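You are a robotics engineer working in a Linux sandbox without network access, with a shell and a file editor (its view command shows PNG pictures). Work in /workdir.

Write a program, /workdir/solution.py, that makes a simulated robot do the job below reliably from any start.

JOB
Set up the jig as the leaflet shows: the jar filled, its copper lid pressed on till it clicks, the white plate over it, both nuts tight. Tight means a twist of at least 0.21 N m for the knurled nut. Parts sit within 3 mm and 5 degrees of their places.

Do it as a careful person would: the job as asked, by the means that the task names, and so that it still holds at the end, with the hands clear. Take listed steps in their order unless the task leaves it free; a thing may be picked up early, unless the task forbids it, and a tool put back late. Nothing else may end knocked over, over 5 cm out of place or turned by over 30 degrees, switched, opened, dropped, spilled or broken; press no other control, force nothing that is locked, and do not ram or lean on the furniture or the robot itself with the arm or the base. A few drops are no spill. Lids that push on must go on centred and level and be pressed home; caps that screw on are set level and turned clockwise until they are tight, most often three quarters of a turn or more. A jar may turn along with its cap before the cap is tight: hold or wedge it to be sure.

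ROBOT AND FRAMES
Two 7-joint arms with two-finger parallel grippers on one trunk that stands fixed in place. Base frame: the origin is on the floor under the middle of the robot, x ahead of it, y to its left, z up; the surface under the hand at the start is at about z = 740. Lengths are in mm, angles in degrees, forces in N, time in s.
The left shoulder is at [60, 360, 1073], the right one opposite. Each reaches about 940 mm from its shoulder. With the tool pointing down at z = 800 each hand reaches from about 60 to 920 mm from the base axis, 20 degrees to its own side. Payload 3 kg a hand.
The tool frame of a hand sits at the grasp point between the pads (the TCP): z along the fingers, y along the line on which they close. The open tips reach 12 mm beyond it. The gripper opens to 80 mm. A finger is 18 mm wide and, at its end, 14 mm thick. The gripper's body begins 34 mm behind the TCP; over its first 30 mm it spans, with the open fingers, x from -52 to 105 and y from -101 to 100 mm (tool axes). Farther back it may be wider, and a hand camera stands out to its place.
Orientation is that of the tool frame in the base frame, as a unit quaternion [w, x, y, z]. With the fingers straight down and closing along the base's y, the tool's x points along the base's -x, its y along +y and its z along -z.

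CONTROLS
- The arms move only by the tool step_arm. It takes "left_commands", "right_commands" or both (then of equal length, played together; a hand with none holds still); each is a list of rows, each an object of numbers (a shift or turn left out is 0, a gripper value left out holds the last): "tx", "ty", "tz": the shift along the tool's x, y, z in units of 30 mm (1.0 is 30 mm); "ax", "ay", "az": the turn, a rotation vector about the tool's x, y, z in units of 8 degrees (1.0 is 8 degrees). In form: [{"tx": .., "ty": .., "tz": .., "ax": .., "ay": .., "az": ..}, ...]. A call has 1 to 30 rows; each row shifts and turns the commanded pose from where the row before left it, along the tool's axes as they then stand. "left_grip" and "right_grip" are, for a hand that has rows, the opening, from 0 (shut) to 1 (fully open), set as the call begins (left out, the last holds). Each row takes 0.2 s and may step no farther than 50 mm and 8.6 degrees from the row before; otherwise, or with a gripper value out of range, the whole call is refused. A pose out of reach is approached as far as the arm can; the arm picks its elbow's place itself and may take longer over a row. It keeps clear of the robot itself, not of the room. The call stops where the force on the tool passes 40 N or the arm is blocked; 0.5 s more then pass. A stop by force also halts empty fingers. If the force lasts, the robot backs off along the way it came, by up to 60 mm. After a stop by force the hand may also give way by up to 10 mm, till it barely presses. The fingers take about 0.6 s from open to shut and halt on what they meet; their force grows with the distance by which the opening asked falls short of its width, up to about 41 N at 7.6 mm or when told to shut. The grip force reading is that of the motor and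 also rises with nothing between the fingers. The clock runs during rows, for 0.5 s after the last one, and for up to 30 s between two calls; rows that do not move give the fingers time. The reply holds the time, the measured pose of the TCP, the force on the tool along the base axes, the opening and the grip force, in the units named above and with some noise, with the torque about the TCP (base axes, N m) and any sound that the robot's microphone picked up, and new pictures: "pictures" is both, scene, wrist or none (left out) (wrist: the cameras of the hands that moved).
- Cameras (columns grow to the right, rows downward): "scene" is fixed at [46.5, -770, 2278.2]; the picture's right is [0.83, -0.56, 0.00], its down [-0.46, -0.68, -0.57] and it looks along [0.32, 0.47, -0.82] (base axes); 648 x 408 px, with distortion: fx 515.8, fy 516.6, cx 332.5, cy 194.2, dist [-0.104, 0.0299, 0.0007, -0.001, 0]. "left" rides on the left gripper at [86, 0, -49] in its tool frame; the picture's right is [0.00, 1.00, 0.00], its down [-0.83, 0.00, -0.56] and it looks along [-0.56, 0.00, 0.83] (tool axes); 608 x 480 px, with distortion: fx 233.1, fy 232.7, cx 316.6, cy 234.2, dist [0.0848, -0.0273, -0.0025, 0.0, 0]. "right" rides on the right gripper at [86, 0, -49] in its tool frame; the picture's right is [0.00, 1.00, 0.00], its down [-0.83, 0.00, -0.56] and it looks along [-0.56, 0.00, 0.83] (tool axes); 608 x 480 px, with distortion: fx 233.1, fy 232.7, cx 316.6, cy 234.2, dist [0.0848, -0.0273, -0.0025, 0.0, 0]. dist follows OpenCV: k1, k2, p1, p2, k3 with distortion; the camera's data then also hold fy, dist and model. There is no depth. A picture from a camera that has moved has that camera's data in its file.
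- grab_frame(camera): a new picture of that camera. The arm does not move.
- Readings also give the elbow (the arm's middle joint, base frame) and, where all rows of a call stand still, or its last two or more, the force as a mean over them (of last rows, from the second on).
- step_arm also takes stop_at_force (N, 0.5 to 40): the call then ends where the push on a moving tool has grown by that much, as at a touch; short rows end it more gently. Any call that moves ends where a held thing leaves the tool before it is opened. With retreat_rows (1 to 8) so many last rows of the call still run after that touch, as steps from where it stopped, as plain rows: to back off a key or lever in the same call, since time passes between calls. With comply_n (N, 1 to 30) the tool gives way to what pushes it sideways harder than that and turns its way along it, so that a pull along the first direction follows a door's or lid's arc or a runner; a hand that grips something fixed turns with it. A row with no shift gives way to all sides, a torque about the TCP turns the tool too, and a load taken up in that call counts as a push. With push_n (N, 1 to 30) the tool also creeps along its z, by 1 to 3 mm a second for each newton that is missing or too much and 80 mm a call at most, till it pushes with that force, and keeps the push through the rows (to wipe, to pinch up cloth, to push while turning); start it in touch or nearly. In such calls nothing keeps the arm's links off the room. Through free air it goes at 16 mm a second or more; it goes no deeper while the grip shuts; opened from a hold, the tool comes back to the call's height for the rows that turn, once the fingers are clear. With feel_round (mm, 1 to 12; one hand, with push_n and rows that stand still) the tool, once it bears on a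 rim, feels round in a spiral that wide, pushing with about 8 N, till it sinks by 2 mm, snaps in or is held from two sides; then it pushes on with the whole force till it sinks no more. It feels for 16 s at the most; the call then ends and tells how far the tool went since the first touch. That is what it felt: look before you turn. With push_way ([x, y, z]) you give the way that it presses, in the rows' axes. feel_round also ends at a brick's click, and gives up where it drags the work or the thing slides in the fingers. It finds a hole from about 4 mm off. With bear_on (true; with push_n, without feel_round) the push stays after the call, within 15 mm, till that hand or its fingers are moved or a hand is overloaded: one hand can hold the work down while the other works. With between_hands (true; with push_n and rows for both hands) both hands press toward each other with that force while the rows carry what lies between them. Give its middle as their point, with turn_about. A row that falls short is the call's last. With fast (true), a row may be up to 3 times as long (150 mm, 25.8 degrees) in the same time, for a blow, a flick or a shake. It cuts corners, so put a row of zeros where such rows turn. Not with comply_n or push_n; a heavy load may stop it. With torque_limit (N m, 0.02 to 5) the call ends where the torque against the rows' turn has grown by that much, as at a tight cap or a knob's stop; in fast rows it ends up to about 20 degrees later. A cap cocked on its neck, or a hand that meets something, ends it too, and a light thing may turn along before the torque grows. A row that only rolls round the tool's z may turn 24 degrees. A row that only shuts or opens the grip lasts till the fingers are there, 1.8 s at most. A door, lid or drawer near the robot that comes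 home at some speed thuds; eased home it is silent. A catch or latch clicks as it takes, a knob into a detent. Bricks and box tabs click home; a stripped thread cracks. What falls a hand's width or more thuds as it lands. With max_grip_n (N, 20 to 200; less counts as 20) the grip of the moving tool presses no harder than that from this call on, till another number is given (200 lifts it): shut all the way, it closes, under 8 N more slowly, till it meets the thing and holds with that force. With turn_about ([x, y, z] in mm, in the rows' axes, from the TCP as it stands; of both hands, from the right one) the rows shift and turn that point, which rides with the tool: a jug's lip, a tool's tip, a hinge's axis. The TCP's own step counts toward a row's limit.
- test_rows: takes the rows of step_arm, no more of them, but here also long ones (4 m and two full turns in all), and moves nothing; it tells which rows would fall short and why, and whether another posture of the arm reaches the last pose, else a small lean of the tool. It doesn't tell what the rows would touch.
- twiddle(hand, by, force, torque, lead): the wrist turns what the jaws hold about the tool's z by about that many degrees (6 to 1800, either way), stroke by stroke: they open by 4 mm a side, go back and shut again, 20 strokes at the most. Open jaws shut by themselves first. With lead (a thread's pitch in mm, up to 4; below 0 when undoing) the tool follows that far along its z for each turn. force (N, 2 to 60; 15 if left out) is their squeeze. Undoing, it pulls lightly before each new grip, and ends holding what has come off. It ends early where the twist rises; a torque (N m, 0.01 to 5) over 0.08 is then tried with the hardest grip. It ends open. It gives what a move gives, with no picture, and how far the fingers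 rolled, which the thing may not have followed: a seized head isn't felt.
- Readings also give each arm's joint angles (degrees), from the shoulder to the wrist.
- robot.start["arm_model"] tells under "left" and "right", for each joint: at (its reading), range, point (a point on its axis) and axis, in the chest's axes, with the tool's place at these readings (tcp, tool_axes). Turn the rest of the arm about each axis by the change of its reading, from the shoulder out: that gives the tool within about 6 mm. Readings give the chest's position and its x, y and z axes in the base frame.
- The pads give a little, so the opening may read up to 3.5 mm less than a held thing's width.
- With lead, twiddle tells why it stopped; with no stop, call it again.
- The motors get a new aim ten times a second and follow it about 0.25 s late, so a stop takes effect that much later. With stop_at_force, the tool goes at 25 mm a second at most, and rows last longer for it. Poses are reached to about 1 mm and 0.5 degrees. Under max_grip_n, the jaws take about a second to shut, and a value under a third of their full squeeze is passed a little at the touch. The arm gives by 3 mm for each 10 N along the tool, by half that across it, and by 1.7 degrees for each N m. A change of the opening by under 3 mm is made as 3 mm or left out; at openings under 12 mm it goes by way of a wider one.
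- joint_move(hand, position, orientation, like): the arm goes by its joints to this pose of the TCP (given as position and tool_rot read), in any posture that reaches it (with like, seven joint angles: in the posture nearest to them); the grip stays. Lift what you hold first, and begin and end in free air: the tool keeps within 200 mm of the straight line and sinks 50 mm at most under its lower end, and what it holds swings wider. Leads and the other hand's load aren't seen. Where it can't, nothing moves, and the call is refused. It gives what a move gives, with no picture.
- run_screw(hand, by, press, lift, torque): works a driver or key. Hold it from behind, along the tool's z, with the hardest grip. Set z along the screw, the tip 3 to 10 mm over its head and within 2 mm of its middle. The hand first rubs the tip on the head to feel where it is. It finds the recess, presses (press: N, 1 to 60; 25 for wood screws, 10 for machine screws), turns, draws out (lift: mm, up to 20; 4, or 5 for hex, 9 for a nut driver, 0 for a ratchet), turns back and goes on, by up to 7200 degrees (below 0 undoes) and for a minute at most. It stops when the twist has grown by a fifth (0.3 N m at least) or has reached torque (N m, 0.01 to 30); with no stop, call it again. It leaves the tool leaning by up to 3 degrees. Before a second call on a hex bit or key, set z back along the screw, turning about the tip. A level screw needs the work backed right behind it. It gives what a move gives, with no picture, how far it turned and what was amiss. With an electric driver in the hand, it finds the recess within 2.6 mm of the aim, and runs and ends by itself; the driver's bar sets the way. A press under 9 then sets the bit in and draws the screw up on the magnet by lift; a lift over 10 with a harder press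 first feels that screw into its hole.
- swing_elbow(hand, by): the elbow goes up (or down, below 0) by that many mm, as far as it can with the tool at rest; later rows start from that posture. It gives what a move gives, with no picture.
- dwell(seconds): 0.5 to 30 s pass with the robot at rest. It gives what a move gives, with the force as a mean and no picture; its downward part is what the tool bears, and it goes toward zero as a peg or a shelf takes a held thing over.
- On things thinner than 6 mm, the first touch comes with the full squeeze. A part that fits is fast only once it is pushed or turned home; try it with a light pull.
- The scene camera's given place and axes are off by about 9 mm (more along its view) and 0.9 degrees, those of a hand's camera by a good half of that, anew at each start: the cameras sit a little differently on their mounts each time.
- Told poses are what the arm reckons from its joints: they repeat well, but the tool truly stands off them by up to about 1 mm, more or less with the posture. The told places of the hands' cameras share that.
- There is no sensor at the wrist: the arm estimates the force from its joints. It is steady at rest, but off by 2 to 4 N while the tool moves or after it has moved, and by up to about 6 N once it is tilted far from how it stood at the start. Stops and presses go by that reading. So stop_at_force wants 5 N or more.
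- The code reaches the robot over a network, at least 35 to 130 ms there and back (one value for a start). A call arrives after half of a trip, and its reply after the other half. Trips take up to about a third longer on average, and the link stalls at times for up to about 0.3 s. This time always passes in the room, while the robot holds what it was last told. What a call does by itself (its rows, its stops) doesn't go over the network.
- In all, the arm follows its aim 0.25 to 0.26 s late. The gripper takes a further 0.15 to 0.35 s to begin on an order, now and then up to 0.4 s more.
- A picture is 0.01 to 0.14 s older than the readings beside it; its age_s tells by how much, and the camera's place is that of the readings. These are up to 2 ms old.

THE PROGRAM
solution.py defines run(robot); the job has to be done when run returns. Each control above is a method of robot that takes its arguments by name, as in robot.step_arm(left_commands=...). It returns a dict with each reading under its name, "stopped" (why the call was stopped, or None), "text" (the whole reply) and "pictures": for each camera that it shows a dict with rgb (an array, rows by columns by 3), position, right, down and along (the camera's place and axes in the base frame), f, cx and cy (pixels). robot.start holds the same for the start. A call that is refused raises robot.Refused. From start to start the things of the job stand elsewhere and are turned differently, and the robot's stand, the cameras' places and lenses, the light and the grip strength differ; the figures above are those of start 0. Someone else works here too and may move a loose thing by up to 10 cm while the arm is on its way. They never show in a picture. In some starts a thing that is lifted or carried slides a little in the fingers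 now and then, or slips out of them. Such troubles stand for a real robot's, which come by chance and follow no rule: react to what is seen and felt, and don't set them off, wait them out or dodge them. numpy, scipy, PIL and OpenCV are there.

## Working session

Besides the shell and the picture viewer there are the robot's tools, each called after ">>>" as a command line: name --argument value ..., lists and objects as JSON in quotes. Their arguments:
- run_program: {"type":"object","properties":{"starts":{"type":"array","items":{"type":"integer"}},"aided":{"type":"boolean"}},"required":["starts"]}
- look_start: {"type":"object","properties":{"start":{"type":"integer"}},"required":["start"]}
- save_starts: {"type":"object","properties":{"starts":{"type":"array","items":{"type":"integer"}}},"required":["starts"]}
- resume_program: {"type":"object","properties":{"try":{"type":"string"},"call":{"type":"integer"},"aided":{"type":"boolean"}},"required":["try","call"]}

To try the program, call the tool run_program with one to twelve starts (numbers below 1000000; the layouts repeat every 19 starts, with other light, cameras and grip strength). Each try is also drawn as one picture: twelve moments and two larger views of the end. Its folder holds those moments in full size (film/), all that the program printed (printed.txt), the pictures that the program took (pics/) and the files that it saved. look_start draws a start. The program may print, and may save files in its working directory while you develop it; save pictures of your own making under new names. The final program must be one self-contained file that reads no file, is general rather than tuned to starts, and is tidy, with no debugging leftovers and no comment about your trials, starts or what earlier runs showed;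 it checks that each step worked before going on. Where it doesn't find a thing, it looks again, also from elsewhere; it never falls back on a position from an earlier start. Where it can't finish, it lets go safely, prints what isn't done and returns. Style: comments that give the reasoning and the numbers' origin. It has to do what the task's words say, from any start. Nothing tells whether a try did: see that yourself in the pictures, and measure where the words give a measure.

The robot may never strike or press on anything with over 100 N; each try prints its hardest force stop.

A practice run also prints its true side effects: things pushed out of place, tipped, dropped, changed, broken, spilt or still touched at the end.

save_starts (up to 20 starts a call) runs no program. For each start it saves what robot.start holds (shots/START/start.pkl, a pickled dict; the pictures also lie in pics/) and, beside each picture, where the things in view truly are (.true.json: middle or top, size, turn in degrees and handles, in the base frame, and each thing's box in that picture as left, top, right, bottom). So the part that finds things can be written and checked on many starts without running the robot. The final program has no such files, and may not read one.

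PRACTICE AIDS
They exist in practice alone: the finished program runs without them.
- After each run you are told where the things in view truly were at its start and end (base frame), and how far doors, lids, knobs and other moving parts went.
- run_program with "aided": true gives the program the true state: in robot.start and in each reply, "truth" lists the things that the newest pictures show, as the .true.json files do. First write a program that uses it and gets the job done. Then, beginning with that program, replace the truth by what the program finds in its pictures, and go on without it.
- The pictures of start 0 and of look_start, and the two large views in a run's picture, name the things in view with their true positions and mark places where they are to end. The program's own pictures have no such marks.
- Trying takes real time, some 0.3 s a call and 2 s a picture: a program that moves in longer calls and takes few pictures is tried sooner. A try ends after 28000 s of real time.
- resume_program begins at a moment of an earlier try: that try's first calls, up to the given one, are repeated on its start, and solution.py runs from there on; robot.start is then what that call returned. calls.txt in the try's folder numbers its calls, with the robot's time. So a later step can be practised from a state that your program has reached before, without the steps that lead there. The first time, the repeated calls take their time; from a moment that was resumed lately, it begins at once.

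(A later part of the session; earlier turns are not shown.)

```bash
cd /workdir && cat src/p1.py src/p4.py
```

```text
"""Set up the hold-down jig: ring, jar, three bundles, lid, spacers, plate, washers, nuts.

The hand cameras are calibrated on the jig itself. Each part is found by its colour and measured by
laying its outline on several pictures. A grip and a low way to its place are planned against a
point cloud of all that is known. Each step is checked by sight or by feel; after a mishap the
place is looked at again and the step is repeated.

Lengths are in mm, angles in degrees, forces in N, all in the robot's base frame.
"""
import collections
import contextlib
import itertools

import cv2
import numpy as np
from scipy.ndimage import gaussian_filter1d, map_coordinates
from scipy.optimize import least_squares
from scipy.spatial import cKDTree
from scipy.spatial.transform import Rotation

# ---------------------------------------------------------------------------
# Sizes of the jig and its parts, as the calibrated hand cameras and the jaws
# measure them. Heights count from the floor.
# ---------------------------------------------------------------------------
TABLE = 740.0
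BASE_HALF = (78.5, 125.5)       # the jig's black base, half sizes
BASE_TOP = TABLE + 12
DISC_RADIUS, DISC_TOP = 54.5, TABLE + 16
POST_Y, POST_RADIUS, SHOULDER = 95.0, 10.0, TABLE + 137.5
STUD_RADIUS, STUD_TOP = 4.0, TABLE + 196

# Each part's radius (of the plate, half its length) and height.
SIZE = {"ring": (67.0, 18.0), "jar": (54.5, 142.0), "bundle": (22.0, 110.0), "lid": (55.5, 14.0),
        "spacer": (10.0, 25.0), "plate": (120.0, 10.0), "washer": (12.0, 8.0), "nut": (14.7, 17.0)}
RING_WALL, JAR_FLOOR, BUNDLE_WIDTH = 11.2, 4.0, 43.0
NUT_COLLAR = (8.0, 7.0)         # radius and height of the collar under the knurled head
PLATE_HALF, HOLE_RADIUS = (120.0, 29.0), 4.6
REST_HALF, REST_HEIGHT = (72.0, 32.0), 14.0     # the block that the plate lies on
LEAFLET_LENGTH = 330.0          # up its slope
LABEL_ARC = 81.5                # degrees of the jar's wall that its label covers
REVERSIBLE = ("ring", "spacer", "plate", "washer")      # the same either way up

ORIGIN, UP = np.zeros(3), np.array([0.0, 0.0, 1.0])
CAMERA_IN_TOOL = np.array([86.0, 0.0, -49.0])       # from the robot's description


class Failed(Exception):
    """A step could not be done."""


# ---------------------------------------------------------------------------
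# Geometry
# ---------------------------------------------------------------------------
def turn(vector):
    """Rotation matrix of a rotation vector in degrees."""
    return Rotation.from_rotvec(np.asarray(vector, float), degrees=True).as_matrix()


def spin(yaw):
    """Rotation matrix about the upright."""
    c, s = np.cos(np.radians(yaw)), np.sin(np.radians(yaw))
    return np.array([[c, -s, 0.0], [s, c, 0.0], [0.0, 0.0, 1.0]])


def heading(yaw):
    return np.array([np.cos(np.radians(yaw)), np.sin(np.radians(yaw)), 0.0])


def bearing(vector):
    return float(np.degrees(np.arctan2(vector[1], vector[0])))


def frame_about(axis, yaw):
    """The frame with this z axis whose y axis is nearest to heading(yaw + 90)."""
    across = heading(yaw + 90)
    across = unit(across - (across @ axis) * axis)
    return np.array([np.cross(across, axis), across, axis]).T


def tool_axes(yaw, pitch=0.0, roll=0.0):
    """Fingers down. The camera looks along heading(yaw); pitch leans the fingers that way."""
    angles = np.stack(np.broadcast_arrays(yaw, -pitch, roll), -1)
    return Rotation.from_euler("ZYX", angles, degrees=True).as_matrix() * (-1, 1, -1)


def tool_angles(axes, near):
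    """Yaw, pitch and roll of a tool frame; the yaw lies within half a turn of `near`."""
    yaw, lean, roll = Rotation.from_matrix(axes * (-1, 1, -1)).as_euler("ZYX", degrees=True)
    return np.array([near + wrap(yaw - near), -lean, roll])


def at(point, z):
    """The point over or under a given one at height z."""
    return np.array([point[0], point[1], z], float)


def apart(a, b):
    """Distance over the table."""
    return float(np.hypot(a[0] - b[0], a[1] - b[1]))


def unit(v):
    v = np.asarray(v, float)
    return v / (np.linalg.norm(v, axis=-1, keepdims=True) + 1e-9)


def wrap(angle, period=360.0):
    return (angle + period / 2) % period - period / 2


# An edge is three arrays: its points, its tangents and the directions to its outside.
def line(a, b, outside, n):
    a, b = np.asarray(a, float), np.asarray(b, float)
    steps = (np.arange(n)[:, None] + 0.5) / n
    return a + steps * (b - a), np.tile(unit(b - a), (n, 1)), np.tile(unit(outside), (n, 1))


def circle(centre, radius, n, first=0.0, last=360.0, outward=1.0, upward=0.0):
    a = np.radians(first + (last - first) * (np.arange(n) + 0.5) / n)
    out = np.c_[np.cos(a), np.sin(a), 0 * a]
    return centre + radius * out, np.c_[-np.sin(a), np.cos(a), 0 * a], outward * out + upward * UP


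def join(*edges):
    return tuple(np.vstack(part) for part in zip(*edges))


def tube(foot, radius, height):
    """Points about 5 mm apart on an upright tube."""
    ring = circle(foot, radius, int(max(8, 1.3 * radius)))[0]
    return np.vstack([ring + z * UP for z in np.linspace(0, height, int(height / 7) + 2)])


def block(foot, half, height, yaw):
    """Points about 5 mm apart on the top of a low block."""
    a, b = (np.linspace(-h, h, int(h / 2.5) + 1) for h in half)
    return (foot + height * UP + a[:, None, None] * heading(yaw) + b[:, None] * heading(yaw + 90)).reshape(-1, 3)


# ---------------------------------------------------------------------------
# The arms
# ---------------------------------------------------------------------------
TIP = 12.0                      # the finger tips reach this far past the TCP
TIP_GAP = 1.5                   # and stay this far over what a part lies on, as heights are known to 1 mm
TRAVEL = STUD_TOP + 35          # at this height of the TCP an empty, upright hand clears the studs
ROW_MM, ROW_DEGREES = 36.0, 7.0     # a row may be 50 mm and 8.6 degrees at the most
CARRY_MM = 14.0                 # with a load, 70 mm a second: what is lost at speed skids or topples
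CARRY_GAP = 24.0                # from this height a lost part falls clear of the fingers and is not tripped by them
STILL = [{}]


class Arm:
    """One arm. step_arm's rows are relative, so the pose last asked for is kept here."""

    def __init__(self, robot, name):
        self.robot, self.name, self.side = robot, name, 1 if name == "left" else -1
        self.shoulder = np.array([60.0, 360.0 * self.side, 1073.0])
        self.mid_yaw = -60.0 * self.side    # the last joint turns 140 degrees either way from here
        self.mount, self.jig, self.camera_offsets, self.clicks = np.zeros(6), None, [], 0
        self.read(robot.start)
        self.anchor()
        self.plain_joints = self.joints

    def read(self, reply):
        w, x, y, z = self.quaternion = list(reply[self.name + "_tool_rot"])
        self.joints = list(reply[self.name + "_joint angles"])
        self.axes = Rotation.from_quat([x, y, z, w]).as_matrix()
        self.position = np.array(reply[self.name + "_position"], float)
        self.width = reply[self.name + "_gripper_width"]
        self.stopped, self.text = reply.get("stopped") or "", reply.get("text", "")
        self.clicks += "snap" in self.text or "click" in self.text

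    def anchor(self):
        """Take the measured pose as the one asked for: so it is after a stop or a felt move."""
        self.aim, self.angles = self.position.copy(), tool_angles(self.axes, self.mid_yaw)

    def play(self, rows, opening=None, **options):
        options[self.name + "_commands"] = rows
        if opening is not None:
            options[self.name + "_grip"] = float(np.clip(opening / 80, 0, 1))
        self.read(self.robot.step_arm(**options))

    def follow(self, points, angles, opening=None, **options):
        """One row for each of these poses. Gives False if something stopped the arm on its way.

        The yaw is never wrapped, so that the wrist stays within its range.
        """
        start, frames, rows = self.aim, tool_axes(*np.vstack([self.angles, angles]).T), []
        for axes, following, way in zip(frames, frames[1:], np.diff(np.vstack([start, points]), axis=0)):
            twist = Rotation.from_matrix(axes.T @ following).as_rotvec(degrees=True)
            rows.append(dict(zip(("tx", "ty", "tz", "ax", "ay", "az"), map(float, [*axes.T @ way / 30, *twist / 8]))))
        for first in range(0, len(rows), 30):
            self.play(rows[first:first + 30], opening, **options)
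            if "as much as was asked" in self.stopped:
                # After a touch the aim lies on the line, as far as the tool got.
                way = unit(points[-1] - start)
                self.aim = start + way * ((self.position - start) @ way)
                return False
            # A row on the way may fall a little short, as at the wrist's stop, and the later ones make it up.
            short = np.linalg.norm(self.position - points[first:first + 30][-1])
            if self.stopped or ("out of reach" in self.text and short > 2):
                self.anchor()
                return False
        self.aim, self.angles = np.array(points[-1], float), np.array(angles[-1], float)
        return True

    def move(self, position, angles=None, step=ROW_MM, **options):
        """A straight line, bent toward the shoulder where it leaves the arm's reach."""
        angles = self.angles if angles is None else angles
        n = int(max(np.linalg.norm(position - self.aim) / step, np.linalg.norm(angles - self.angles) / ROW_DEGREES)) + 1
        points, angles = np.linspace(self.aim, position, n + 1)[1:], np.linspace(self.angles, angles, n + 1)[1:]
        for i in range(n - 1):
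            points[i] = self.within_reach(points[i], tool_axes(*angles[i]), 4)
        return self.follow(points, angles, **options)

    def settle(self, position, angles, within=0.3):
        """A short move in free air; then take out what it missed by (friction leaves up to 1 mm)."""
        for attempt in range(4):
            skew = np.degrees(Rotation.from_matrix(self.axes.T @ tool_axes(*angles)).magnitude())
            if apart(self.position, position) < within and abs(self.position[2] - position[2]) < 1.5 and skew < 0.6:
                break
            if attempt:
                self.anchor()
            if not self.move(position, angles, step=15):
                break

    def lower(self, z, force=7.0):
        """Go straight down to z, unless something is touched first. Gives True at a touch."""
        return not self.move(at(self.aim, z), step=4.5 if self.aim[2] - z > 40 else 3.2, stop_at_force=force)

    def rise(self, z, step=ROW_MM):
        if self.aim[2] < z - 0.5:
            self.move(self.within_reach(at(self.aim, z), self.axes, 3), step=step)

    def wound_up(self):
        """Where the upper arm stands upright, joints 1 and 3 can drift against each other to their stops at 164."""
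        return max(abs(self.joints[0]), abs(self.joints[2])) > 90

    def unwind(self):
        with contextlib.suppress(self.robot.Refused):
            self.read(self.robot.joint_move(hand=self.name, position=list(map(float, self.position)),
                                            orientation=self.quaternion, like=self.plain_joints))
        self.anchor()

    def jaws(self, opening, force=200.0):
        self.play(STILL, opening, max_grip_n=force)

    def press(self, force, rows, **options):
        """Push straight down, however the tool leans."""
        self.play(STILL * rows, push_n=force, push_way=list(map(float, -UP @ self.axes)), **options)
        self.anchor()

    def look(self):
        """A picture. Its told place is off the told TCP by a steady 1 to 2 mm, which is taken out."""
        picture = self.robot.grab_frame(camera=self.name)["pictures"][self.name]
        self.camera_offsets.append(picture["position"] - self.position - self.axes @ CAMERA_IN_TOOL)
        place = picture["position"] - np.median(self.camera_offsets, 0)
        return View(dict(picture, position=place), self.mount, self.width)

    def wrist(self, position, axes):
        """By the robot's arm_model the wrist lies 207 mm behind the TCP and 88 mm to the side, toward the arm."""
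        z = axes[..., 2]
        d = self.shoulder - position
        return position - 207 * z + 88 * unit(d - z * np.sum(d * z, -1, keepdims=True))

    def forearm(self, position, axes):
        """The middles of the FOREARM's balls. The two links are about 360 mm each, and the elbow is held high."""
        wrist = self.wrist(position, axes)
        half = np.linalg.norm(wrist - self.shoulder, axis=-1, keepdims=True) / 2
        elbow = (wrist + self.shoulder) / 2 + 0.7 * np.sqrt(np.maximum(360 ** 2 - half ** 2, 0)) * UP
        inward = self.side * unit(np.cross(wrist - position, axes[..., 2]))
        return wrist[..., None, :] + FOREARM[:, :2] @ np.stack([unit(elbow - wrist), inward], -2)

    def spare_reach(self, position, axes):
        """How far the arm is from being stretched out: the wrist gets at most 719 mm from the shoulder."""
        return 719 - np.linalg.norm(self.wrist(position, axes) - self.shoulder, axis=-1)

    def within_reach(self, position, axes, spare):
        position = np.array(position, float)
        while self.spare_reach(position, axes) < spare and apart(position, self.shoulder) > 100:
            position -= 2 * unit(at(position - self.shoulder, 0))
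        return position

    def yaws(self, step, through=0.0):
        """The yaws that the wrist can take, in steps that pass through a given one."""
        yaws = through + step * np.arange(-np.ceil(540 / step), np.ceil(540 / step))
        return yaws[abs(yaws - self.mid_yaw) < 138]

    def awkwardness(self, position, axes, yaw, opening, obstacles, least_gap=1.0):
        """The cost of coming straight down to a pose; infinite if that cannot be."""
        swing = abs(yaw - self.mid_yaw)
        spare = self.spare_reach(np.array([position, at(position, max(position[2], TRAVEL + 20))]), axes).min()
        if spare < 5 or swing > 138:
            return np.inf
        fingers, body = clearances(position, axes, opening, obstacles)
        high = obstacles[obstacles[:, 2] > position[2]]
        to_forearm = np.linalg.norm(high[:, None] - self.forearm(position, axes), axis=-1) - FOREARM[:, 2]
        body = np.min(to_forearm, initial=body)
        if fingers < least_gap or body < 4:
            return np.inf
        # Free of cost are 10 mm round the fingers, 20 mm round the hand and 30 mm of spare reach.
        return (max(10 / max(fingers, 1) - 1, 0) + max(18 / (body - 2) - 1, 0) + max(30 / spare - 1, 0)
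                + (swing / 110) ** 4 + 0.001 * abs(yaw))


# The hand behind the fingers as boxes in the tool frame (low and high corner).
HAND = np.array([[[-26, -101, -175], [26, 101, -35]],       # body
                 [[-56, -18, -88], [-25, 18, -40]],         # block opposite the camera
                 [[25, -20, -120], [110, 20, -46]],         # camera and its bracket
                 [[-47, -22, -280], [47, 22, -105]],        # the round flange, as two boxes
                 [[-38, -40, -280], [38, 40, -105]]])
# The forearm as balls: how far from the wrist toward the elbow, how far it bulges toward the other arm, radius.
FOREARM = np.array([(0, 0, 90), (0, 95, 62), (70, 90, 58), (140, 75, 55), (210, 0, 70)])


def hang(axes):
    """How far the finger tips, and the rest of the hand, hang under the TCP."""
    return (-TIP * axes[2, 2] + 9.5 * abs(axes[2, 0]),
            -np.minimum(HAND[:, 0] * axes[2], HAND[:, 1] * axes[2]).sum(1).min())


def outside_by(gaps):
    """Signed distance from a box, given how far a point lies outside it along each axis."""
    return np.linalg.norm(np.maximum(gaps, 0), axis=-1) + np.minimum(gaps.max(-1), 0)


def clearances(position, axes, opening, obstacles):
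    """The gaps from the fingers, and from the rest of the hand, to the obstacles or the table."""
    tips, lowest = position[2] - np.array(hang(axes))
    tips -= (opening / 2 + 14.5) * abs(axes[2, 1])
    if tips < TABLE or lowest < TABLE:
        return -1, -1
    local = (obstacles[obstacles[:, 2] > lowest - 18] - position) @ axes
    body = outside_by(np.maximum(HAND[:, 0, None] - local, local - HAND[:, 1, None])).min(initial=50)
    # What lies lower than the tips is not in the fingers' way. A finger is 14.5 mm
    # thick at its end and slants outward to 26 mm at its root.
    local = (obstacles[obstacles[:, 2] > tips - 0.5] - position) @ axes
    x, y, z = abs(local[:, 0]), abs(local[:, 1]) - opening / 2, local[:, 2]
    across = np.maximum(-y, y - np.interp(z, (-21, -4), (26, 14.5)))
    fingers = outside_by(np.c_[x - np.interp(z, (-21, -19), (11, 9)), across, np.maximum(z - TIP, -40 - z)])
    return fingers.min(initial=50), min(body, lowest - TABLE)


def hand_points(opening):
    """Points some 20 mm apart on the fingers and on the front faces of the hand's boxes."""
    points = [[(x, side * (opening / 2 + y), z)
               for x in (-9, 9) for side in (1, -1) for y, z in ((0, TIP), (14, TIP), (26, -21))]]
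    for low, high in HAND:
        xs, ys = (np.linspace(a, b, int((b - a) / 22) + 2) for a, b in zip(low[:2], high[:2]))
        points.append([(x, y, high[2]) for x in xs for y in ys])
        points.append([(x, y, max(low[2], high[2] - 40)) for x in xs[[0, -1]] for y in ys])
    return np.vstack(points)


# ---------------------------------------------------------------------------
# Grips
# ---------------------------------------------------------------------------
# Near the table the camera allows a lean of 28 degrees one way, the block opposite it 45 the other.
PITCHES = (0, 10, -10, 18, -18, 25, -25, 28, -32, -40, -44, -52)
# The jaws' opening while they hold each part; the pads give about a millimetre.
HELD_WIDTH = {"ring": 11.2, "jar": 1.6, "bundle": 42.0, "lid": 71.2, "spacer": 19.0,
              "plate": 57.6, "washer": 23.2, "nut": 28.8}
# The opening on the way to a part, and a narrow one for letting it go and for cramped places.
OPENINGS = {"ring": (28, 20), "jar": (24, 16), "bundle": (62, 47), "lid": (50, 50), "spacer": (32, 25),
            "plate": (80, 68), "washer": (36, 29), "nut": (42, 35)}


class Grip:
    """How a part is held: the TCP and the tool's axes in the part's frame, spun so that the jaws close along y."""

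    def __init__(self, arm, kind, yaw, lean, offset, cost=0.0):
        self.arm, self.kind, self.yaw, self.lean, self.cost = arm, kind, yaw, lean, cost + 0.12 * abs(lean)
        self.offset, self.stance = np.array(offset, float), tool_axes(0, lean)
        self.opening, self.release = OPENINGS[kind]

    def pose(self, foot, yaw, axis=UP):
        """The TCP and the tool's axes that put the part there."""
        frame = frame_about(axis, yaw)
        return foot + frame @ self.offset, frame @ self.stance

    def on(self, part):
        """The TCP and the tool's angles that take the part."""
        position, axes = self.pose(part.foot, self.yaw, part.axis)
        return position, tool_angles(axes, self.yaw)

    def fit_in(self, part, obstacles):
        """The cost of getting the fingers round the part. Where it is cramped they open less."""
        pose = *self.pose(part.foot, self.yaw, part.axis), self.yaw
        cost = self.arm.awkwardness(*pose, self.opening, obstacles)
        if cost == np.inf:
            cost, self.opening = 3 + self.arm.awkwardness(*pose, self.release, obstacles), self.release
        closes_on_more = clearances(*pose[:2], HELD_WIDTH[self.kind], obstacles)[0] < 0
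        return np.inf if closes_on_more else cost

    def holds(self):
        """Whether the jaws stand at the part's width. The jar's wall is thin, and a bundle's wrapper loose."""
        return (abs(self.arm.width - HELD_WIDTH[self.kind]) < {"jar": 1.1, "bundle": 5.0}.get(self.kind, 3.0)
                and "left the tool" not in self.arm.stopped)

    def holding(self, part):
        """Record how the part really sits in the hand."""
        self.offset, self.stance = (self.arm.position - part.foot) @ part.axes, part.axes.T @ self.arm.axes

    def held(self):
        """The part as the hand should now be holding it."""
        frame = self.arm.axes @ self.stance.T
        return Part(self.kind, self.arm.position - frame @ self.offset, frame)


def grips_on(part, arm):
    """All ways in which an arm might take a part as it lies."""
    kind, lowest = part.kind, part.surface()[:, 2].min()
    if kind == "plate":
        yaws = arm.yaws(180, part.yaw)
    else:
        yaws = arm.yaws(7.5 if abs(part.axis[2]) > 0.5 else 180, bearing(part.axis) if part.tilt > 3 else 0)
    for pitch, yaw in itertools.product(PITCHES, yaws):
        frame = frame_about(part.axis, yaw)
        lean = wrap(pitch + np.degrees(np.arctan2(-frame[2, 0], frame[2, 2])))
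        if abs(frame[2, 1]) > 0.4 or (abs(lean) > 46 and kind in ("ring", "jar", "lid", "plate")):
            continue
        low = max(hang(tool_axes(0, lean))[0], TIP) + TIP_GAP
        if kind == "ring":          # by its wall, high enough for the inner finger to clear the disc
            offsets = [(0, side * (part.radius - RING_WALL / 2), low + 4.3) for side in (1, -1)]
        elif kind == "jar":         # too wide for the jaws: by its rim
            offsets = [(0, side * (part.radius - 1), part.height - 8) for side in (1, -1)]
        elif kind == "lid":         # from inside, as fingers outside would meet the jar
            offsets = [(0, 0, low + 1.8)]
        elif kind == "plate":
            offsets = [(0, 0, z) for z in (low - 2.5, low)]
        elif kind == "bundle" and part.tilt < 20:   # by its very top, which ends 28 mm under the jar's rim
            offsets = [(x - 7 * np.sin(np.radians(lean)), 0, part.height + 1) for x in (-4, 4)]
        else:                       # on its axis, and higher where the tips would meet what it lies on
            standing, lying = {"bundle": (98, 98), "spacer": (19, 14), "washer": (4, 4), "nut": (14.8, 11)}[kind]
            height = standing if part.tilt < 20 else lying
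            lift = lowest + max(hang(tool_axes(0, pitch))[0], TIP) + TIP_GAP - (part.foot + height * part.axis)[2]
            offsets = [height * UP + max(lift, 0) * frame[2]]
            # Beside the base or another part the fingers may have to stand a little off the middle, or higher.
            for shift in [4 * heading(yaw), -4 * heading(yaw)] + [6.5 * UP] * (kind == "spacer" and part.tilt < 20):
                yield Grip(arm, kind, yaw, lean, offsets[0] + shift @ frame, 3)
        for offset in offsets:
            yield Grip(arm, kind, yaw, lean, offset)


def low_way(grip, goal, angles, cloud, risk):
    """Rows that carry a held part to a pose, round things rather than over them, so that a fall is short.

    The way is a Bezier curve, found by random search, that keeps 13 mm from all in the cloud.
    risk(points) weighs a fall there. Gives the TCP's places and the tool's angles.
    """
    arm, cell, margin = grip.arm, 4.0, 13.0
    corner = np.array([WORK_X[0], WORK_Y[0]]) - 200
    shape = [int(np.ptp(span) / cell) + 100 for span in (WORK_X, WORK_Y)]
    heights = np.full(shape, TABLE + CARRY_GAP - margin, np.float32)

    def cells(points):
        return tuple(np.clip((points[..., i] - corner[i]) / cell, 0, heights.shape[i] - 1).astype(int) for i in (0, 1))

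    np.maximum.at(heights, cells(cloud), cloud[:, 2])
    heights = cv2.dilate(heights, (np.linalg.norm(kernel_grid(margin, cell), axis=-1) <= margin + 1).astype(np.uint8))

    # The hand turns early on the way. body: points on the hand, the part and the forearm, from the TCP.
    t = np.linspace(0, 1, 70)[:, None]
    turns = arm.angles + (angles - arm.angles) * np.interp(t, (0.05, 0.6), (0, 1))
    frames = tool_axes(*turns.T)
    part = (SKIN[grip.kind] - grip.offset) @ grip.stance
    part = part[np.unique(np.round(part * (1, 1, 0.3) / 7), axis=0, return_index=True)[1]]
    part = np.vstack([part, ((SKIN[grip.kind][SKIN[grip.kind][:, 2] == 0] - grip.offset) @ grip.stance)[::2]])
    body = np.vstack([hand_points(HELD_WIDTH[grip.kind]), part]) @ frames.transpose(0, 2, 1)
    straight = arm.aim + t * (goal - arm.aim)
    underside = np.array([(x, y, -0.6) for x in (-0.7, 0, 0.7) for y in (-0.7, 0, 0.7)])
    forearm = (arm.forearm(straight, frames) - straight[:, None])[:, :, None] + FOREARM[:, 2, None, None] * underside
    body, foot = np.concatenate([body, forearm.reshape(len(t), -1, 3)], 1), frames @ (-grip.offset @ grip.stance)

    def way(via):
        flat = (1 - t) ** 3 * arm.aim[:2] + 3 * t * (1 - t) * ((1 - t) * via[0] + t * via[1]) + t ** 3 * goal[:2]
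        least = np.max(heights[cells(flat[:, None] + body[..., :2])] - body[..., 2], 1) + margin
        least[[0, -1]] = np.maximum(least[[0, -1]], (arm.aim[2] + margin, goal[2]))
        gone = np.r_[0, np.cumsum(np.linalg.norm(np.diff(flat, axis=0), axis=1))]
        points = np.c_[flat, np.max(least - 4 * abs(gone - gone[:, None]), 1)]      # slopes of 4 to 1 at most
        return np.vstack([arm.aim, points, goal])

    def cost(via):
        points = way(via)
        under = np.vstack([foot[:1], foot]) + (points[1:] + points[:-1]) / 2
        lengths = np.linalg.norm(np.diff(points, axis=0), axis=1)
        overreach = np.maximum(5 - arm.spare_reach(points[1:-1], frames), 0)
        return lengths @ (1 + risk(under) * (under[:, 2] - TABLE) / 30) + 200 * overreach.sum()

    via, rng = np.linspace(arm.aim[:2], goal[:2], 4)[1:3], np.random.default_rng(0)
    for spread, n in ((250, 150), (140, 50), (90, 30), (50, 30), (25, 30)):
        via = min([via, *(via + rng.normal(0, spread, (n, 2, 2)))], key=cost)
    return in_rows(way(via), np.vstack([arm.angles, turns, angles]))


def in_rows(points, angles):
    """The fewest rows, each of the length that a row may have, that stay within 3 mm of a way."""
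    fine = np.linspace(0, len(points) - 1, 12 * len(points) - 11)
    points, angles = (np.array([np.interp(fine, range(len(a)), c) for c in a.T]).T for a in (points, angles))
    kept = [0]
    for i in range(1, len(points)):
        chord, between = points[i] - points[kept[-1]], points[kept[-1]:i] - points[kept[-1]]
        too_long = np.linalg.norm(chord) > CARRY_MM or np.linalg.norm(angles[i] - angles[kept[-1]]) > ROW_DEGREES
        if i > kept[-1] + 1 and (too_long or np.linalg.norm(np.cross(between, unit(chord)), axis=1).max() > 3):
            kept.append(i - 1)
    kept = kept[1:] + [len(points) - 1]
    return points[kept], angles[kept]
```

```bash
cd /workdir && sed -n 1,450p src/p5.py
```

```text
# ---------------------------------------------------------------------------
# What is where
# ---------------------------------------------------------------------------
# The leaflet's list of parts.
NEEDED = {"ring": 1, "jar": 1, "bundle": 3, "lid": 1, "spacer": 2, "plate": 1, "washer": 2, "nut": 2}


class Bench:
    """The jig, the leaflet, the plate's rest, the parts that are in place and those that lie loose."""

    def __init__(self, jig, leaflet):
        self.jig, self.leaflet, self.rest = jig, leaflet, None
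        self.loose, self.placed, self.spots_tried = [], [], []

    def in_place(self, kind):
        return [p for p in self.placed if p.kind == kind]

    def missing(self):
        return {k: n - sum(p.kind == k for p in self.loose + self.placed) for k, n in NEEDED.items()}

    def cloud(self, but=None):
        """Points on everything that the hand has to keep clear of."""
        jig = self.jig
        clouds = [block(at(jig.centre, TABLE), BASE_HALF, BASE_TOP - TABLE, jig.yaw), self.leaflet.points]
        for side in (1, -1):
            clouds += [tube(at(jig.post(side), BASE_TOP), POST_RADIUS, SHOULDER - BASE_TOP),
                       tube(at(jig.post(side), SHOULDER), STUD_RADIUS, STUD_TOP - SHOULDER)]
        if self.rest:
            clouds.append(block(at(self.rest.foot, TABLE), REST_HALF, REST_HEIGHT, self.rest.yaw))
        for part in self.loose + self.placed:
            if part is not but:
                clouds.append(part.surface())
            if part.kind == "plate" and part in self.placed:    # the hand comes from above: nothing under it is free
                rim = part.surface()[np.any(abs(SKIN["plate"][:, :2]) == PLATE_HALF, 1)][::3]
                clouds += [rim - drop * UP for drop in range(20, 140, 20)]
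        return np.vstack(clouds)

    def obstacles(self, near, but=None):
        """The part of the cloud that a hand at a place might meet."""
        cloud = self.cloud(but)
        # The hand widens upward: low things matter only near the fingers.
        return cloud[np.linalg.norm(cloud[:, :2] - near[:2], axis=1) < 190 + 0.7 * (cloud[:, 2] - TABLE)]

    def ground(self, points):
        """The height of the flat top that a part would come to rest on there."""
        z = np.where(self.jig.over_base(points), BASE_TOP, TABLE)
        z[np.linalg.norm(points[..., :2] - self.jig.centre[:2], axis=-1) < DISC_RADIUS] = DISC_TOP
        for part in self.placed + self.loose:
            top = {"jar": JAR_FLOOR, "lid": 1.5, "plate": part.height}.get(part.kind)
            if top and part.tilt < 3:
                z = np.where(part.covers(points, -2), np.maximum(z, part.foot[2] + top), z)
        return z

    def risk(self, points):
        """The weight of a fall there. On the jig or behind it a part is hard to get at; off the table it is lost."""
        ahead = points[:, 0] - self.jig.centre[0]
        near_edge, behind = np.maximum(-130 - ahead, 0), np.maximum(ahead - 30, 0)
        return 1 + 2 * self.jig.over_base(points, 10) + near_edge / 20 + behind / 25

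    def in_sight(self, part, view):
        """Whether nothing stands between the camera and a part."""
        ray = np.linspace(part.middle, view.place, 60)
        return cKDTree(self.cloud(but=part)).query(ray[ray[:, 2] > part.middle[2] + 8])[0].min(initial=99) > 12

    def add(self, part, views):
        """Take in a loose part. The jar gets its label's bearing; a raised plate tells where its rest is."""
        part = part.raised(TABLE)
        if part.kind == "jar":
            part = with_label(part, views_of(part.middle, views, 8))
        if part.kind == "plate" and abs(part.foot[2] - TABLE - REST_HEIGHT) < 3 and not self.rest:
            self.rest = part
        self.loose.append(part)

    def recheck(self, views, centre, radius):
        """Forget the loose parts near a place that the views no longer show where they were."""
        for part in list(self.loose):
            near = [v for v in views_of(part.middle, views) if self.in_sight(part, v)]
            if len(near) >= 2 and apart(part.middle, centre) < radius:
                fitted, share = fit_part(part, near, 3)
                if share < 0.85 * ENOUGH[part.kind][1] or apart(fitted.middle, part.middle) > 3:
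                    self.loose.remove(part)

    def strays(self, views, centre, radius, kind):
        """Patches of a kind's colour near a place that nothing known explains, the likeliest first."""
        def free(grid):
            known = [p.covers(grid, 1) for p in self.loose + self.placed if COLOUR[p.kind] == COLOUR[kind]]
            if COLOUR[kind] == "dark":      # so is the base, where it is bare
                known.append(self.jig.over_base(grid, 1) & (self.ground(grid) < TABLE + 60))
            return ~np.any(known + [self.leaflet.covers(grid)], 0)

        spots = spot_parts(views, kind, [(c - radius, c + radius) for c in centre[:2]], free, self.ground)
        return [guess for score, guess in spots if score > 0.6 * ENOUGH[kind][0]]

    def clear_spots(self, part, arm):
        """A few places on the table, near a part and within an arm's easy reach, with room for it and the hand."""
        spots = table_grid((-150, 121), (-585, 586), 15.0).reshape(-1, 2) + self.jig.centre[:2]
        if part.kind == "plate":    # it is long, so it keeps its bearing
            along, radius = np.linspace(-90, 90, 7)[:, None] * heading(part.yaw)[:2], 40
        else:
            along, radius = np.zeros((1, 2)), max(part.radius, part.height / 2)
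        room = cKDTree(self.cloud(but=part)[:, :2]).query(spots[:, None] + along)[0].min(1) - radius
        cost = (300 / np.clip(room, 1, 110) + 0.004 * np.linalg.norm(spots - part.middle[:2], axis=1)
                + 0.02 * np.maximum(np.linalg.norm(spots - arm.shoulder[:2], axis=1) - 660, 0)
                # The table ends 220 mm in front of the jig's middle and 700 mm to each side.
                + 0.03 * np.maximum(abs(spots - self.jig.centre[:2]) - (110, 500), 0).sum(1))
        cost += sum(2 * (np.linalg.norm(spots - p[:2], axis=1) < 70) for k, p in self.spots_tried if k == part.kind)
        return [(100 - score, at(spot, TABLE)) for score, spot in peaks(100 - cost, spots, 80, 60, 3)]


# ---------------------------------------------------------------------------
# Handling the parts
# ---------------------------------------------------------------------------
class Retry(Exception):
    """A step went wrong in a way that a fresh look at a place may mend."""

    def __init__(self, reason, place):
        super().__init__(reason)
        self.place = place


# A way of setting a part down: what it costs, where its foot goes, the hand's yaw, the part's axis.
Seat = collections.namedtuple("Seat", "cost foot yaw axis", defaults=[UP])


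# A honeycomb of places to try, nearest first. The jaws centre a part between them, so it reaches farther along them.
DABS = sorted((np.array([1.5 * (i + j % 2 / 2), 1.3 * j, 0]) for i in range(-6, 7) for j in range(-3, 4)),
              key=lambda d: np.hypot(d[0] / 1.6, d[1]))[:40]


def table_seats(grip, part, leans, spots):
    """Ways of setting a part on the table with its axis leaning by given angles."""
    for (cost, spot), lean in itertools.product(spots, leans):
        depth = -(SKIN[part.kind] @ turn([0, lean, 0])[2]).min()
        for yaw in grip.arm.yaws(180, part.yaw) if part.kind == "plate" else grip.arm.yaws(15):
            axis = spin(yaw) @ turn([0, lean, 0])[:, 2]
            # A lying part is next taken with the wrist over its top end, which should be toward the robot.
            away = 3 * (1 + axis @ unit(at(spot - grip.arm.shoulder, 0))) * (abs(lean) > 45)
            foot = spot + depth * UP - at(axis, 0) * part.height / 2
            yield Seat(cost + away + 0.2 * abs(wrap(lean, 90)), foot, yaw, axis)


class Handler:
    """Looking, planning, taking and setting down: all that does not depend on the leaflet's order."""

    def __init__(self, robot):
        self.robot = robot
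        self.left, self.right = self.arms = Arm(robot, "left"), Arm(robot, "right")
        self.bench = None
        self.working = None     # the arm that is over the table
        self.grip = None        # how it holds a part, if it does
        self.mishap = None      # where something last went wrong
        self.doubted = False    # whether this pick has been put off once already because a neighbour had moved

    def note(self, *words):
        pass

    # ----- moving about --------------------------------------------------

    def park(self, arm):
        arm.rise(STUD_TOP + 50 + max(hang(arm.axes)))
        arm.move(np.array([640, 520 * arm.side, 1080.0]), np.zeros(3))

    def travel(self, arm, position, angles):
        """With an empty hand: up, then across. One arm works at a time; the other waits by its shoulder."""
        if self.working is not arm:
            self.park(self.left if arm is self.right else self.right)
            self.working = arm
        for _ in range(2):
            if arm.wound_up():
                self.note("UNWIND", arm.joints)
                self.park(arm)
                arm.unwind()
                self.note("UNWOUND", arm.joints)
            clear = STUD_TOP + 23 + max(*hang(arm.axes), *hang(tool_axes(*angles)))
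            arm.rise(clear)
            arrived = arm.move(at(position, max(position[2], clear)), np.array(angles, float), opening=80)
            if not arm.wound_up():
                break
        if not arrived:
            raise Retry(f"the {arm.name} arm was stopped ({arm.stopped or 'out of reach'})", position)

    # ----- looking -------------------------------------------------------

    def glance(self, arm, position, yaw):
        """A picture from there, or from as near as the arm reaches."""
        self.travel(arm, arm.within_reach(position, tool_axes(yaw), 12), (yaw, 0, 0))
        return arm.look()

    def get_bearings(self):
        """Find the jig, calibrate both cameras on it, and find the leaflet and the parts."""
        spots = [spot_jig(View(self.robot.start["pictures"][a.name])) for a in self.arms]
        for arm, x, y in ((self.left, 600, 100), (self.right, 600, -200), (self.left, 600, 350)):
            if max(score for score, _ in spots) < 0.6:
                spots.append(spot_jig(self.glance(arm, (x, y, 1100), 0)))
        score, rough = max(spots, key=lambda s: s[0])
        if score < 0.45:
            raise Failed("the jig was not found")
        views, facing_leaflet = [], []
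        for arm in self.arms:
            def tour(stops):
                return [self.glance(arm, rough.centre + (dx, dy * arm.side, z), yaw * arm.side).picture
                        for dx, dy, z, yaw in stops]

            # Turning the hand round the jig tells the camera's shift from the jig's place.
            pictures = tour(((-150, 40, 1090, 0), (-60, 0, 980, 0), (0, 0, 980, 70),
                             (0, 60, 980, -90), (-20, 20, 980, -175)))
            arm.mount, arm.jig, share = calibrate(pictures)
            if share < 0.6:
                pictures += tour(((-30, 0, 1030, -135), (-30, 30, 1030, -45), (-30, 0, 1030, 35)))
                arm.mount, arm.jig, share = calibrate(pictures)
            if share < 0.5:
                raise Failed(f"the {arm.name} camera could not be calibrated")
            # Then this arm's side of the table.
            pictures += tour(((20, 250, 1000, -175), (0, 380, 1000, -90), (10, 260, 1000, 0), (-120, 260, 1000, 0)))
            own = [View(p, arm.mount) for p in pictures]
            views += own
            facing_leaflet += own[:2] + own[-2:]
        jig = self.right.jig
        leaflet = Leaflet(facing_leaflet, jig)
        self.bench = Bench(jig, leaflet)
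        for part in find_parts(views, lambda grid: jig.over_base(grid, 1) | leaflet.covers(grid), NEEDED):
            self.bench.add(part, views)

    def nearer(self, place):
        return self.left if place[1] > self.bench.jig.centre[1] else self.right

    def look_round(self, arm, place, height):
        """Pictures from four sides, with the TCP at a height over a place or as near as it can get."""
        views, obstacles = [], self.bench.obstacles(place)
        for yaw in sorted(arm.mid_yaw + np.array([-120, -40, 40, 120]), reverse=bool(arm.angles[0] > arm.mid_yaw)):
            axes = tool_axes(yaw)
            above = arm.within_reach(at(place, max(height, TRAVEL + 20)), axes, 12)
            self.travel(arm, above, (yaw, 0, 0))
            for z in np.arange(height, TRAVEL, 20):
                if arm.awkwardness(at(above, z), axes, yaw, 80, obstacles, 15) < 3:
                    arm.move(at(above, z))
                    break
            views.append(arm.look())
        return views

    def survey(self, centre, radius=200.0):
        """Look at an area from four sides, then closely at whatever might be a missing part."""
        bench = self.bench
        views = self.look_round(self.nearer(centre), centre, 1000)
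        bench.recheck(views, centre, radius)
        for kind in SIZE:
            for guess in bench.strays(views, centre, radius, kind)[:3] if bench.missing()[kind] > 0 else ():
                found_since = any(p.covers(guess.middle) for p in bench.loose if p.kind == kind)
                if bench.missing()[kind] > 0 and not found_since:
                    self.examine(guess)
        self.note("survey", centre, [f"{p} z{p.middle[2]:.0f} t{p.tilt:.0f}" for p in bench.loose if apart(p.foot, centre) < 270], {k: n for k, n in bench.missing().items() if n})

    def examine(self, guess):
        """Look closely at a patch of colour, and take it in if it is one of the missing parts."""
        bench = self.bench
        missing = [kind for kind, n in bench.missing().items() if n > 0]
        # From this height the part fills about a fifth of the picture, and the tips clear whatever is missing.
        height = max(1.6 * np.hypot(guess.radius, guess.height / 2), *(SIZE[k][1] + 10 for k in missing))
        close = self.look_round(self.nearer(guess.foot), guess.foot, guess.foot[2] + 45 + height)
        fits = [any_pose(Part(k, guess.foot, guess.axes), close, bench.ground)
                for k in missing if COLOUR[k] == COLOUR[guess.kind]]
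        _, part, colour, share = max(fits, key=lambda f: f[0])
        self.note("stray", part, f"z{part.middle[2]:.1f} t{part.tilt:.0f} colour {colour:.2f} share {share:.2f}")
        # The jar's floor and the lid look alike, so one must not be taken for the other.
        known = any(np.linalg.norm(p.middle - part.middle) < part.radius if p.kind == part.kind else
                    COLOUR[p.kind] == "copper" == COLOUR[part.kind] and np.linalg.norm(p.foot - part.foot) < 30
                    for p in bench.loose + bench.placed)
        # A part that lies aslant may be in shade: then an outline that fits well makes up for its colour.
        colour, share = np.divide((colour, share), ENOUGH[part.kind])
        if share > 0.75 and colour > (0.5 if share > 1.3 else 1) and not known:
            bench.add(part, close)

    def search_base(self, kind, near):
        """A black part on the black base cannot be lined up on: it is pinched blind and laid on the table."""
        bench, jig = self.bench, self.bench.jig
        places = [jig.post(side) + ahead * jig.front for side in (1, -1) for ahead in (0, 50)]
        for place in sorted(places, key=lambda p: apart(p, near))[:2]:
            score, part = bore_on_base(kind, self.look_round(self.nearer(place), place, 1000), jig)
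            self.note("stray on base", part, round(score, 2))
            if score > 0.65 and not any(p.covers(part.foot, 12) for p in bench.loose):      # shadows: up to 0.55
                bench.loose.append(part)
                if not self.pull_clear(part):
                    raise Failed(f"the hand cannot get at the {part}")
                return

    def find_all(self, kind, near):
        """Search the table, from a place outward, for as long as a part of this kind is missing."""
        if self.bench.missing()[kind] > 0 and COLOUR[kind] == "dark" and self.bench.jig.over_base(near, 100):
            self.search_base(kind, near)
        places = [self.bench.jig.centre + (dx, dy, 0) for dy in (-260, 260, 0, -520, 520) for dx in (-110, 130)]
        for place in sorted(places, key=lambda p: apart(p, near)):
            if self.bench.missing()[kind] > 0:
                self.survey(place)

    # ----- planning ------------------------------------------------------

    def plan(self, parts, seats, snug=False):
        """The least awkward part (as known, and the way up that it is taken), grip and seat; or three times None.

        seats(grip, part) gives the seats to try, the best first for each yaw.
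        """
        best, known, around = (np.inf, None, None, None), {}, {}

        def possible(grip, part):
            """The seats that the hand can get to with this grip. Grips that differ only in yaw share them."""
            key = (grip.arm, round(grip.lean), *grip.offset.round(), part.kind == "jar" and grip.yaw)
            if key not in known:
                found, held = {}, HELD_WIDTH[part.kind]
                # In a snug place the fingers may come to a touch, as they open by only 1 mm there.
                opening, gap, weight = (held + 2, 0, 0.2) if snug else (max(grip.release, held), 1, 1)
                for seat in seats(grip, part):
                    spot = (*seat.foot[:2].round(), seat.yaw)
                    if spot not in found:
                        if spot[:2] not in around:
                            around[spot[:2]] = self.bench.obstacles(seat.foot, but=part if len(parts) == 1 else None)
                        cost = grip.arm.awkwardness(*grip.pose(*seat[1:]), seat.yaw, opening, around[spot[:2]], gap)
                        if cost < np.inf:
                            found[spot] = seat._replace(cost=seat.cost + weight * cost)
                known[key] = list(found.values())
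            return known[key]

        for part, arm in itertools.product(parts, self.arms):
            if apart(part.middle, arm.shoulder) > 1000:
                continue
            obstacles = self.bench.obstacles(part.middle, but=part)
            for posed in [part] + [part.reversed()] * (part.kind in REVERSIBLE and part.tilt > 60):
                for grip in sorted(grips_on(posed, arm), key=lambda g: g.cost):
                    # What lies far out leaves few ways of holding it, so it gets the first and roomiest seat.
                    cost = grip.cost + 0.05 * min(1000 - apart(part.middle, arm.shoulder), 230) * snug
                    if cost < best[0]:
                        cost += grip.fit_in(posed, obstacles)
                    for seat in possible(grip, posed) if cost < best[0] else ():
                        way = 0.008 * abs(seat.yaw - grip.yaw) + 0.002 * apart(seat.foot, part.foot)
                        if cost + seat.cost + way < best[0]:
                            best = (cost + seat.cost + way, (part, posed), grip, seat)
        self.note("plan", *((best[1][1], f"tilt {best[1][1].tilt:.0f} cost {best[0]:.1f}", best[2].arm.name, f"yaw {best[2].yaw:.0f} lean {best[2].lean:.0f}", best[2].offset, best[3].foot, round(best[3].yaw), best[3].axis) if best[1] else ("none",)))
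        return best[1:]

    # ----- taking and setting down ---------------------------------------

    def pick(self, known, part, grip):
        """Close in on a part and grip it, looking again at every stage as someone may have moved it."""
        arm, kind, bench = grip.arm, part.kind, self.bench
        tcp, angles = grip.on(part)
        self.travel(arm, at(tcp, TRAVEL + 20), angles)
        views, doubts = [], (1.0, 3) if part.tilt % 180 > 0.5 else (0.7, 0.01)
        for stage in range(3):      # high up, just over it, and with the fingers round it
            tcp, angles = grip.on(part)
            if stage == 1:
                above = at(tcp, max(tcp[2] + 45, part.surface()[:, 2].max() + 25))
                if not arm.move(above, angles, opening=grip.opening) and arm.stopped:
                    raise Retry(f"the hand met something on its way to the {part}", part.middle)
                arm.settle(above, angles, 0.6)
            elif stage == 2 and arm.lower(tcp[2]) and arm.position[2] > tcp[2] + 1.5:
                bench.loose.remove(known)
                raise Retry(f"the hand met something over the {part}", part.middle)
            views.append(arm.look())
            fitted = fit_part(part, views, 5 if stage == 0 else 2, *doubts)[0]
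            alone = fit_part(fitted, views[-1:], 1.5)[1]
            self.note("look", stage, fitted.middle, round(alone, 2))
            if stage < 2 and (alone < 0.7 * ENOUGH[kind][1] or apart(fitted.middle, known.middle) > 8):
                bench.loose.remove(known)
                raise Retry(f"the {known} is not where it was", known.middle)
            if stage == 0 and not self.doubted:
                self.check_neighbours(known, tcp, views[0])
            if alone > 0.7 * ENOUGH[kind][1]:
                if kind == "plate":
                    grip.yaw += wrap(fitted.yaw - grip.yaw, 180)
                part = fitted
        self.doubted = False
        tcp, angles = grip.on(part)
        arm.settle(at(tcp, arm.aim[2]), angles)
        arm.jaws(80 if kind == "lid" else 0, 20 if kind == "bundle" else 200)      # a bundle is held gently
        self.note("grip", arm.width, arm.position, arm.force)
        bench.loose.remove(known)
        if not grip.holds():
            arm.jaws(grip.opening)
            raise Retry(f"the jaws missed the {part}", part.middle)
        # The jaws centre the part between them, but along them it stays where it stood.
        grip.offset[[0, 2]] = ((arm.position - part.foot) @ frame_about(part.axis, grip.yaw))[[0, 2]]
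        self.grip = grip

    def check_neighbours(self, part, tcp, view):
        """A neighbour that has been moved might now stand where the hand is about to go."""
        for other in self.bench.loose:
            if other is not part and other.kind != "plate" and apart(other.foot, tcp) < 260:
                shown = colour_at(other, view)
                if shown is not None and shown < 0.2 and self.bench.in_sight(other, view):
                    self.doubted = True
                    raise Retry(f"the {other} is not where it was", other.middle)

    def check_held(self):
        grip = self.grip
        if not grip.holds():
            self.grip, place = None, grip.held().middle
            self.note("SLIP", grip.kind, grip.arm.width, grip.held().foot, grip.arm.stopped[:30])
            grip.arm.jaws(grip.release)
            raise Retry(f"the {grip.kind} slipped from the fingers", place)

    def carry(self, seat, gap):
        """Carry the held part to `gap` over a seat. Gives the height of the TCP at which it sits there."""
        grip, bench = self.grip, self.bench
        arm = grip.arm

        def target():
            position, axes = grip.pose(*seat[1:])
            return position + gap * UP, tool_angles(axes, seat.yaw)

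        for _ in range(3):
            way = low_way(grip, *target(), bench.cloud(), bench.risk)
            self.note("way", len(way[0]), "top", round(way[0][:, 2].max() - way[0][-1, 2]), "high rows", np.sum(way[0][:, 2] - grip.offset[2] > 800))
            arrived = arm.follow(*way)
            self.check_held()
            if arrived or arm.stopped:
                break
        if not arrived:
            raise Retry(f"the {arm.name} arm was stopped ({arm.stopped or 'out of reach'})", arm.position)
        if grip.kind != "bundle":
            self.look_at_load()
        arm.settle(*target(), 0.4)
        self.check_held()
        return target()[0][2] - gap

    def look_at_load(self):
        """The part may have slid down in the fingers. The ring and the jar, pinched at one side, also sag or swivel."""
        grip, arm = self.grip, self.grip.arm
        held, view, pinched = grip.held(), arm.look(), grip.kind in ("ring", "jar")
        guesses = [Part(held.kind, held.foot - slide * UP, held.axes) for slide in (0, 4, 8, 12)]
        part, share = max((fit_part(g, [view], 3, 3, 3 if pinched else 0.01) for g in guesses), key=lambda f: f[1])
        self.note("INHAND", grip.kind, held.middle, "seen", (part.foot - held.foot) @ spin(arm.angles[0]), round(part.tilt, 1), round(share, 2))
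        if share > ENOUGH[grip.kind][1] and (pinched or part.foot[2] < held.foot[2] - 3):
            grip.holding(part if pinched else Part(held.kind, at(held.foot, part.foot[2]), held.axes))

    def lower_into(self, z, slack, over, play):
        """Lower the held part to z, or till it rests. If it catches on the way, dab round for the way in.

        Rubbing it round would twist it in the fingers. A touch more than `slack` over z counts as catching;
        the aim lies `over` past z; `play` is how far it may be off and still go in.
        """
        arm = self.grip.arm
        middle, angles, dabs = arm.aim.copy(), arm.angles.copy(), enumerate(DABS)
        while arm.lower(z - over) and arm.position[2] > z + slack:
            self.check_held()
            caught = arm.position[2]
            self.note("caught", arm.position, round(caught - z, 1))
            for n, dab in dabs:
                spot = middle + play * spin(angles[0]) @ dab
                # 4 mm past the touch is a push of about 6 N. The plate may also be out of line by half a degree.
```

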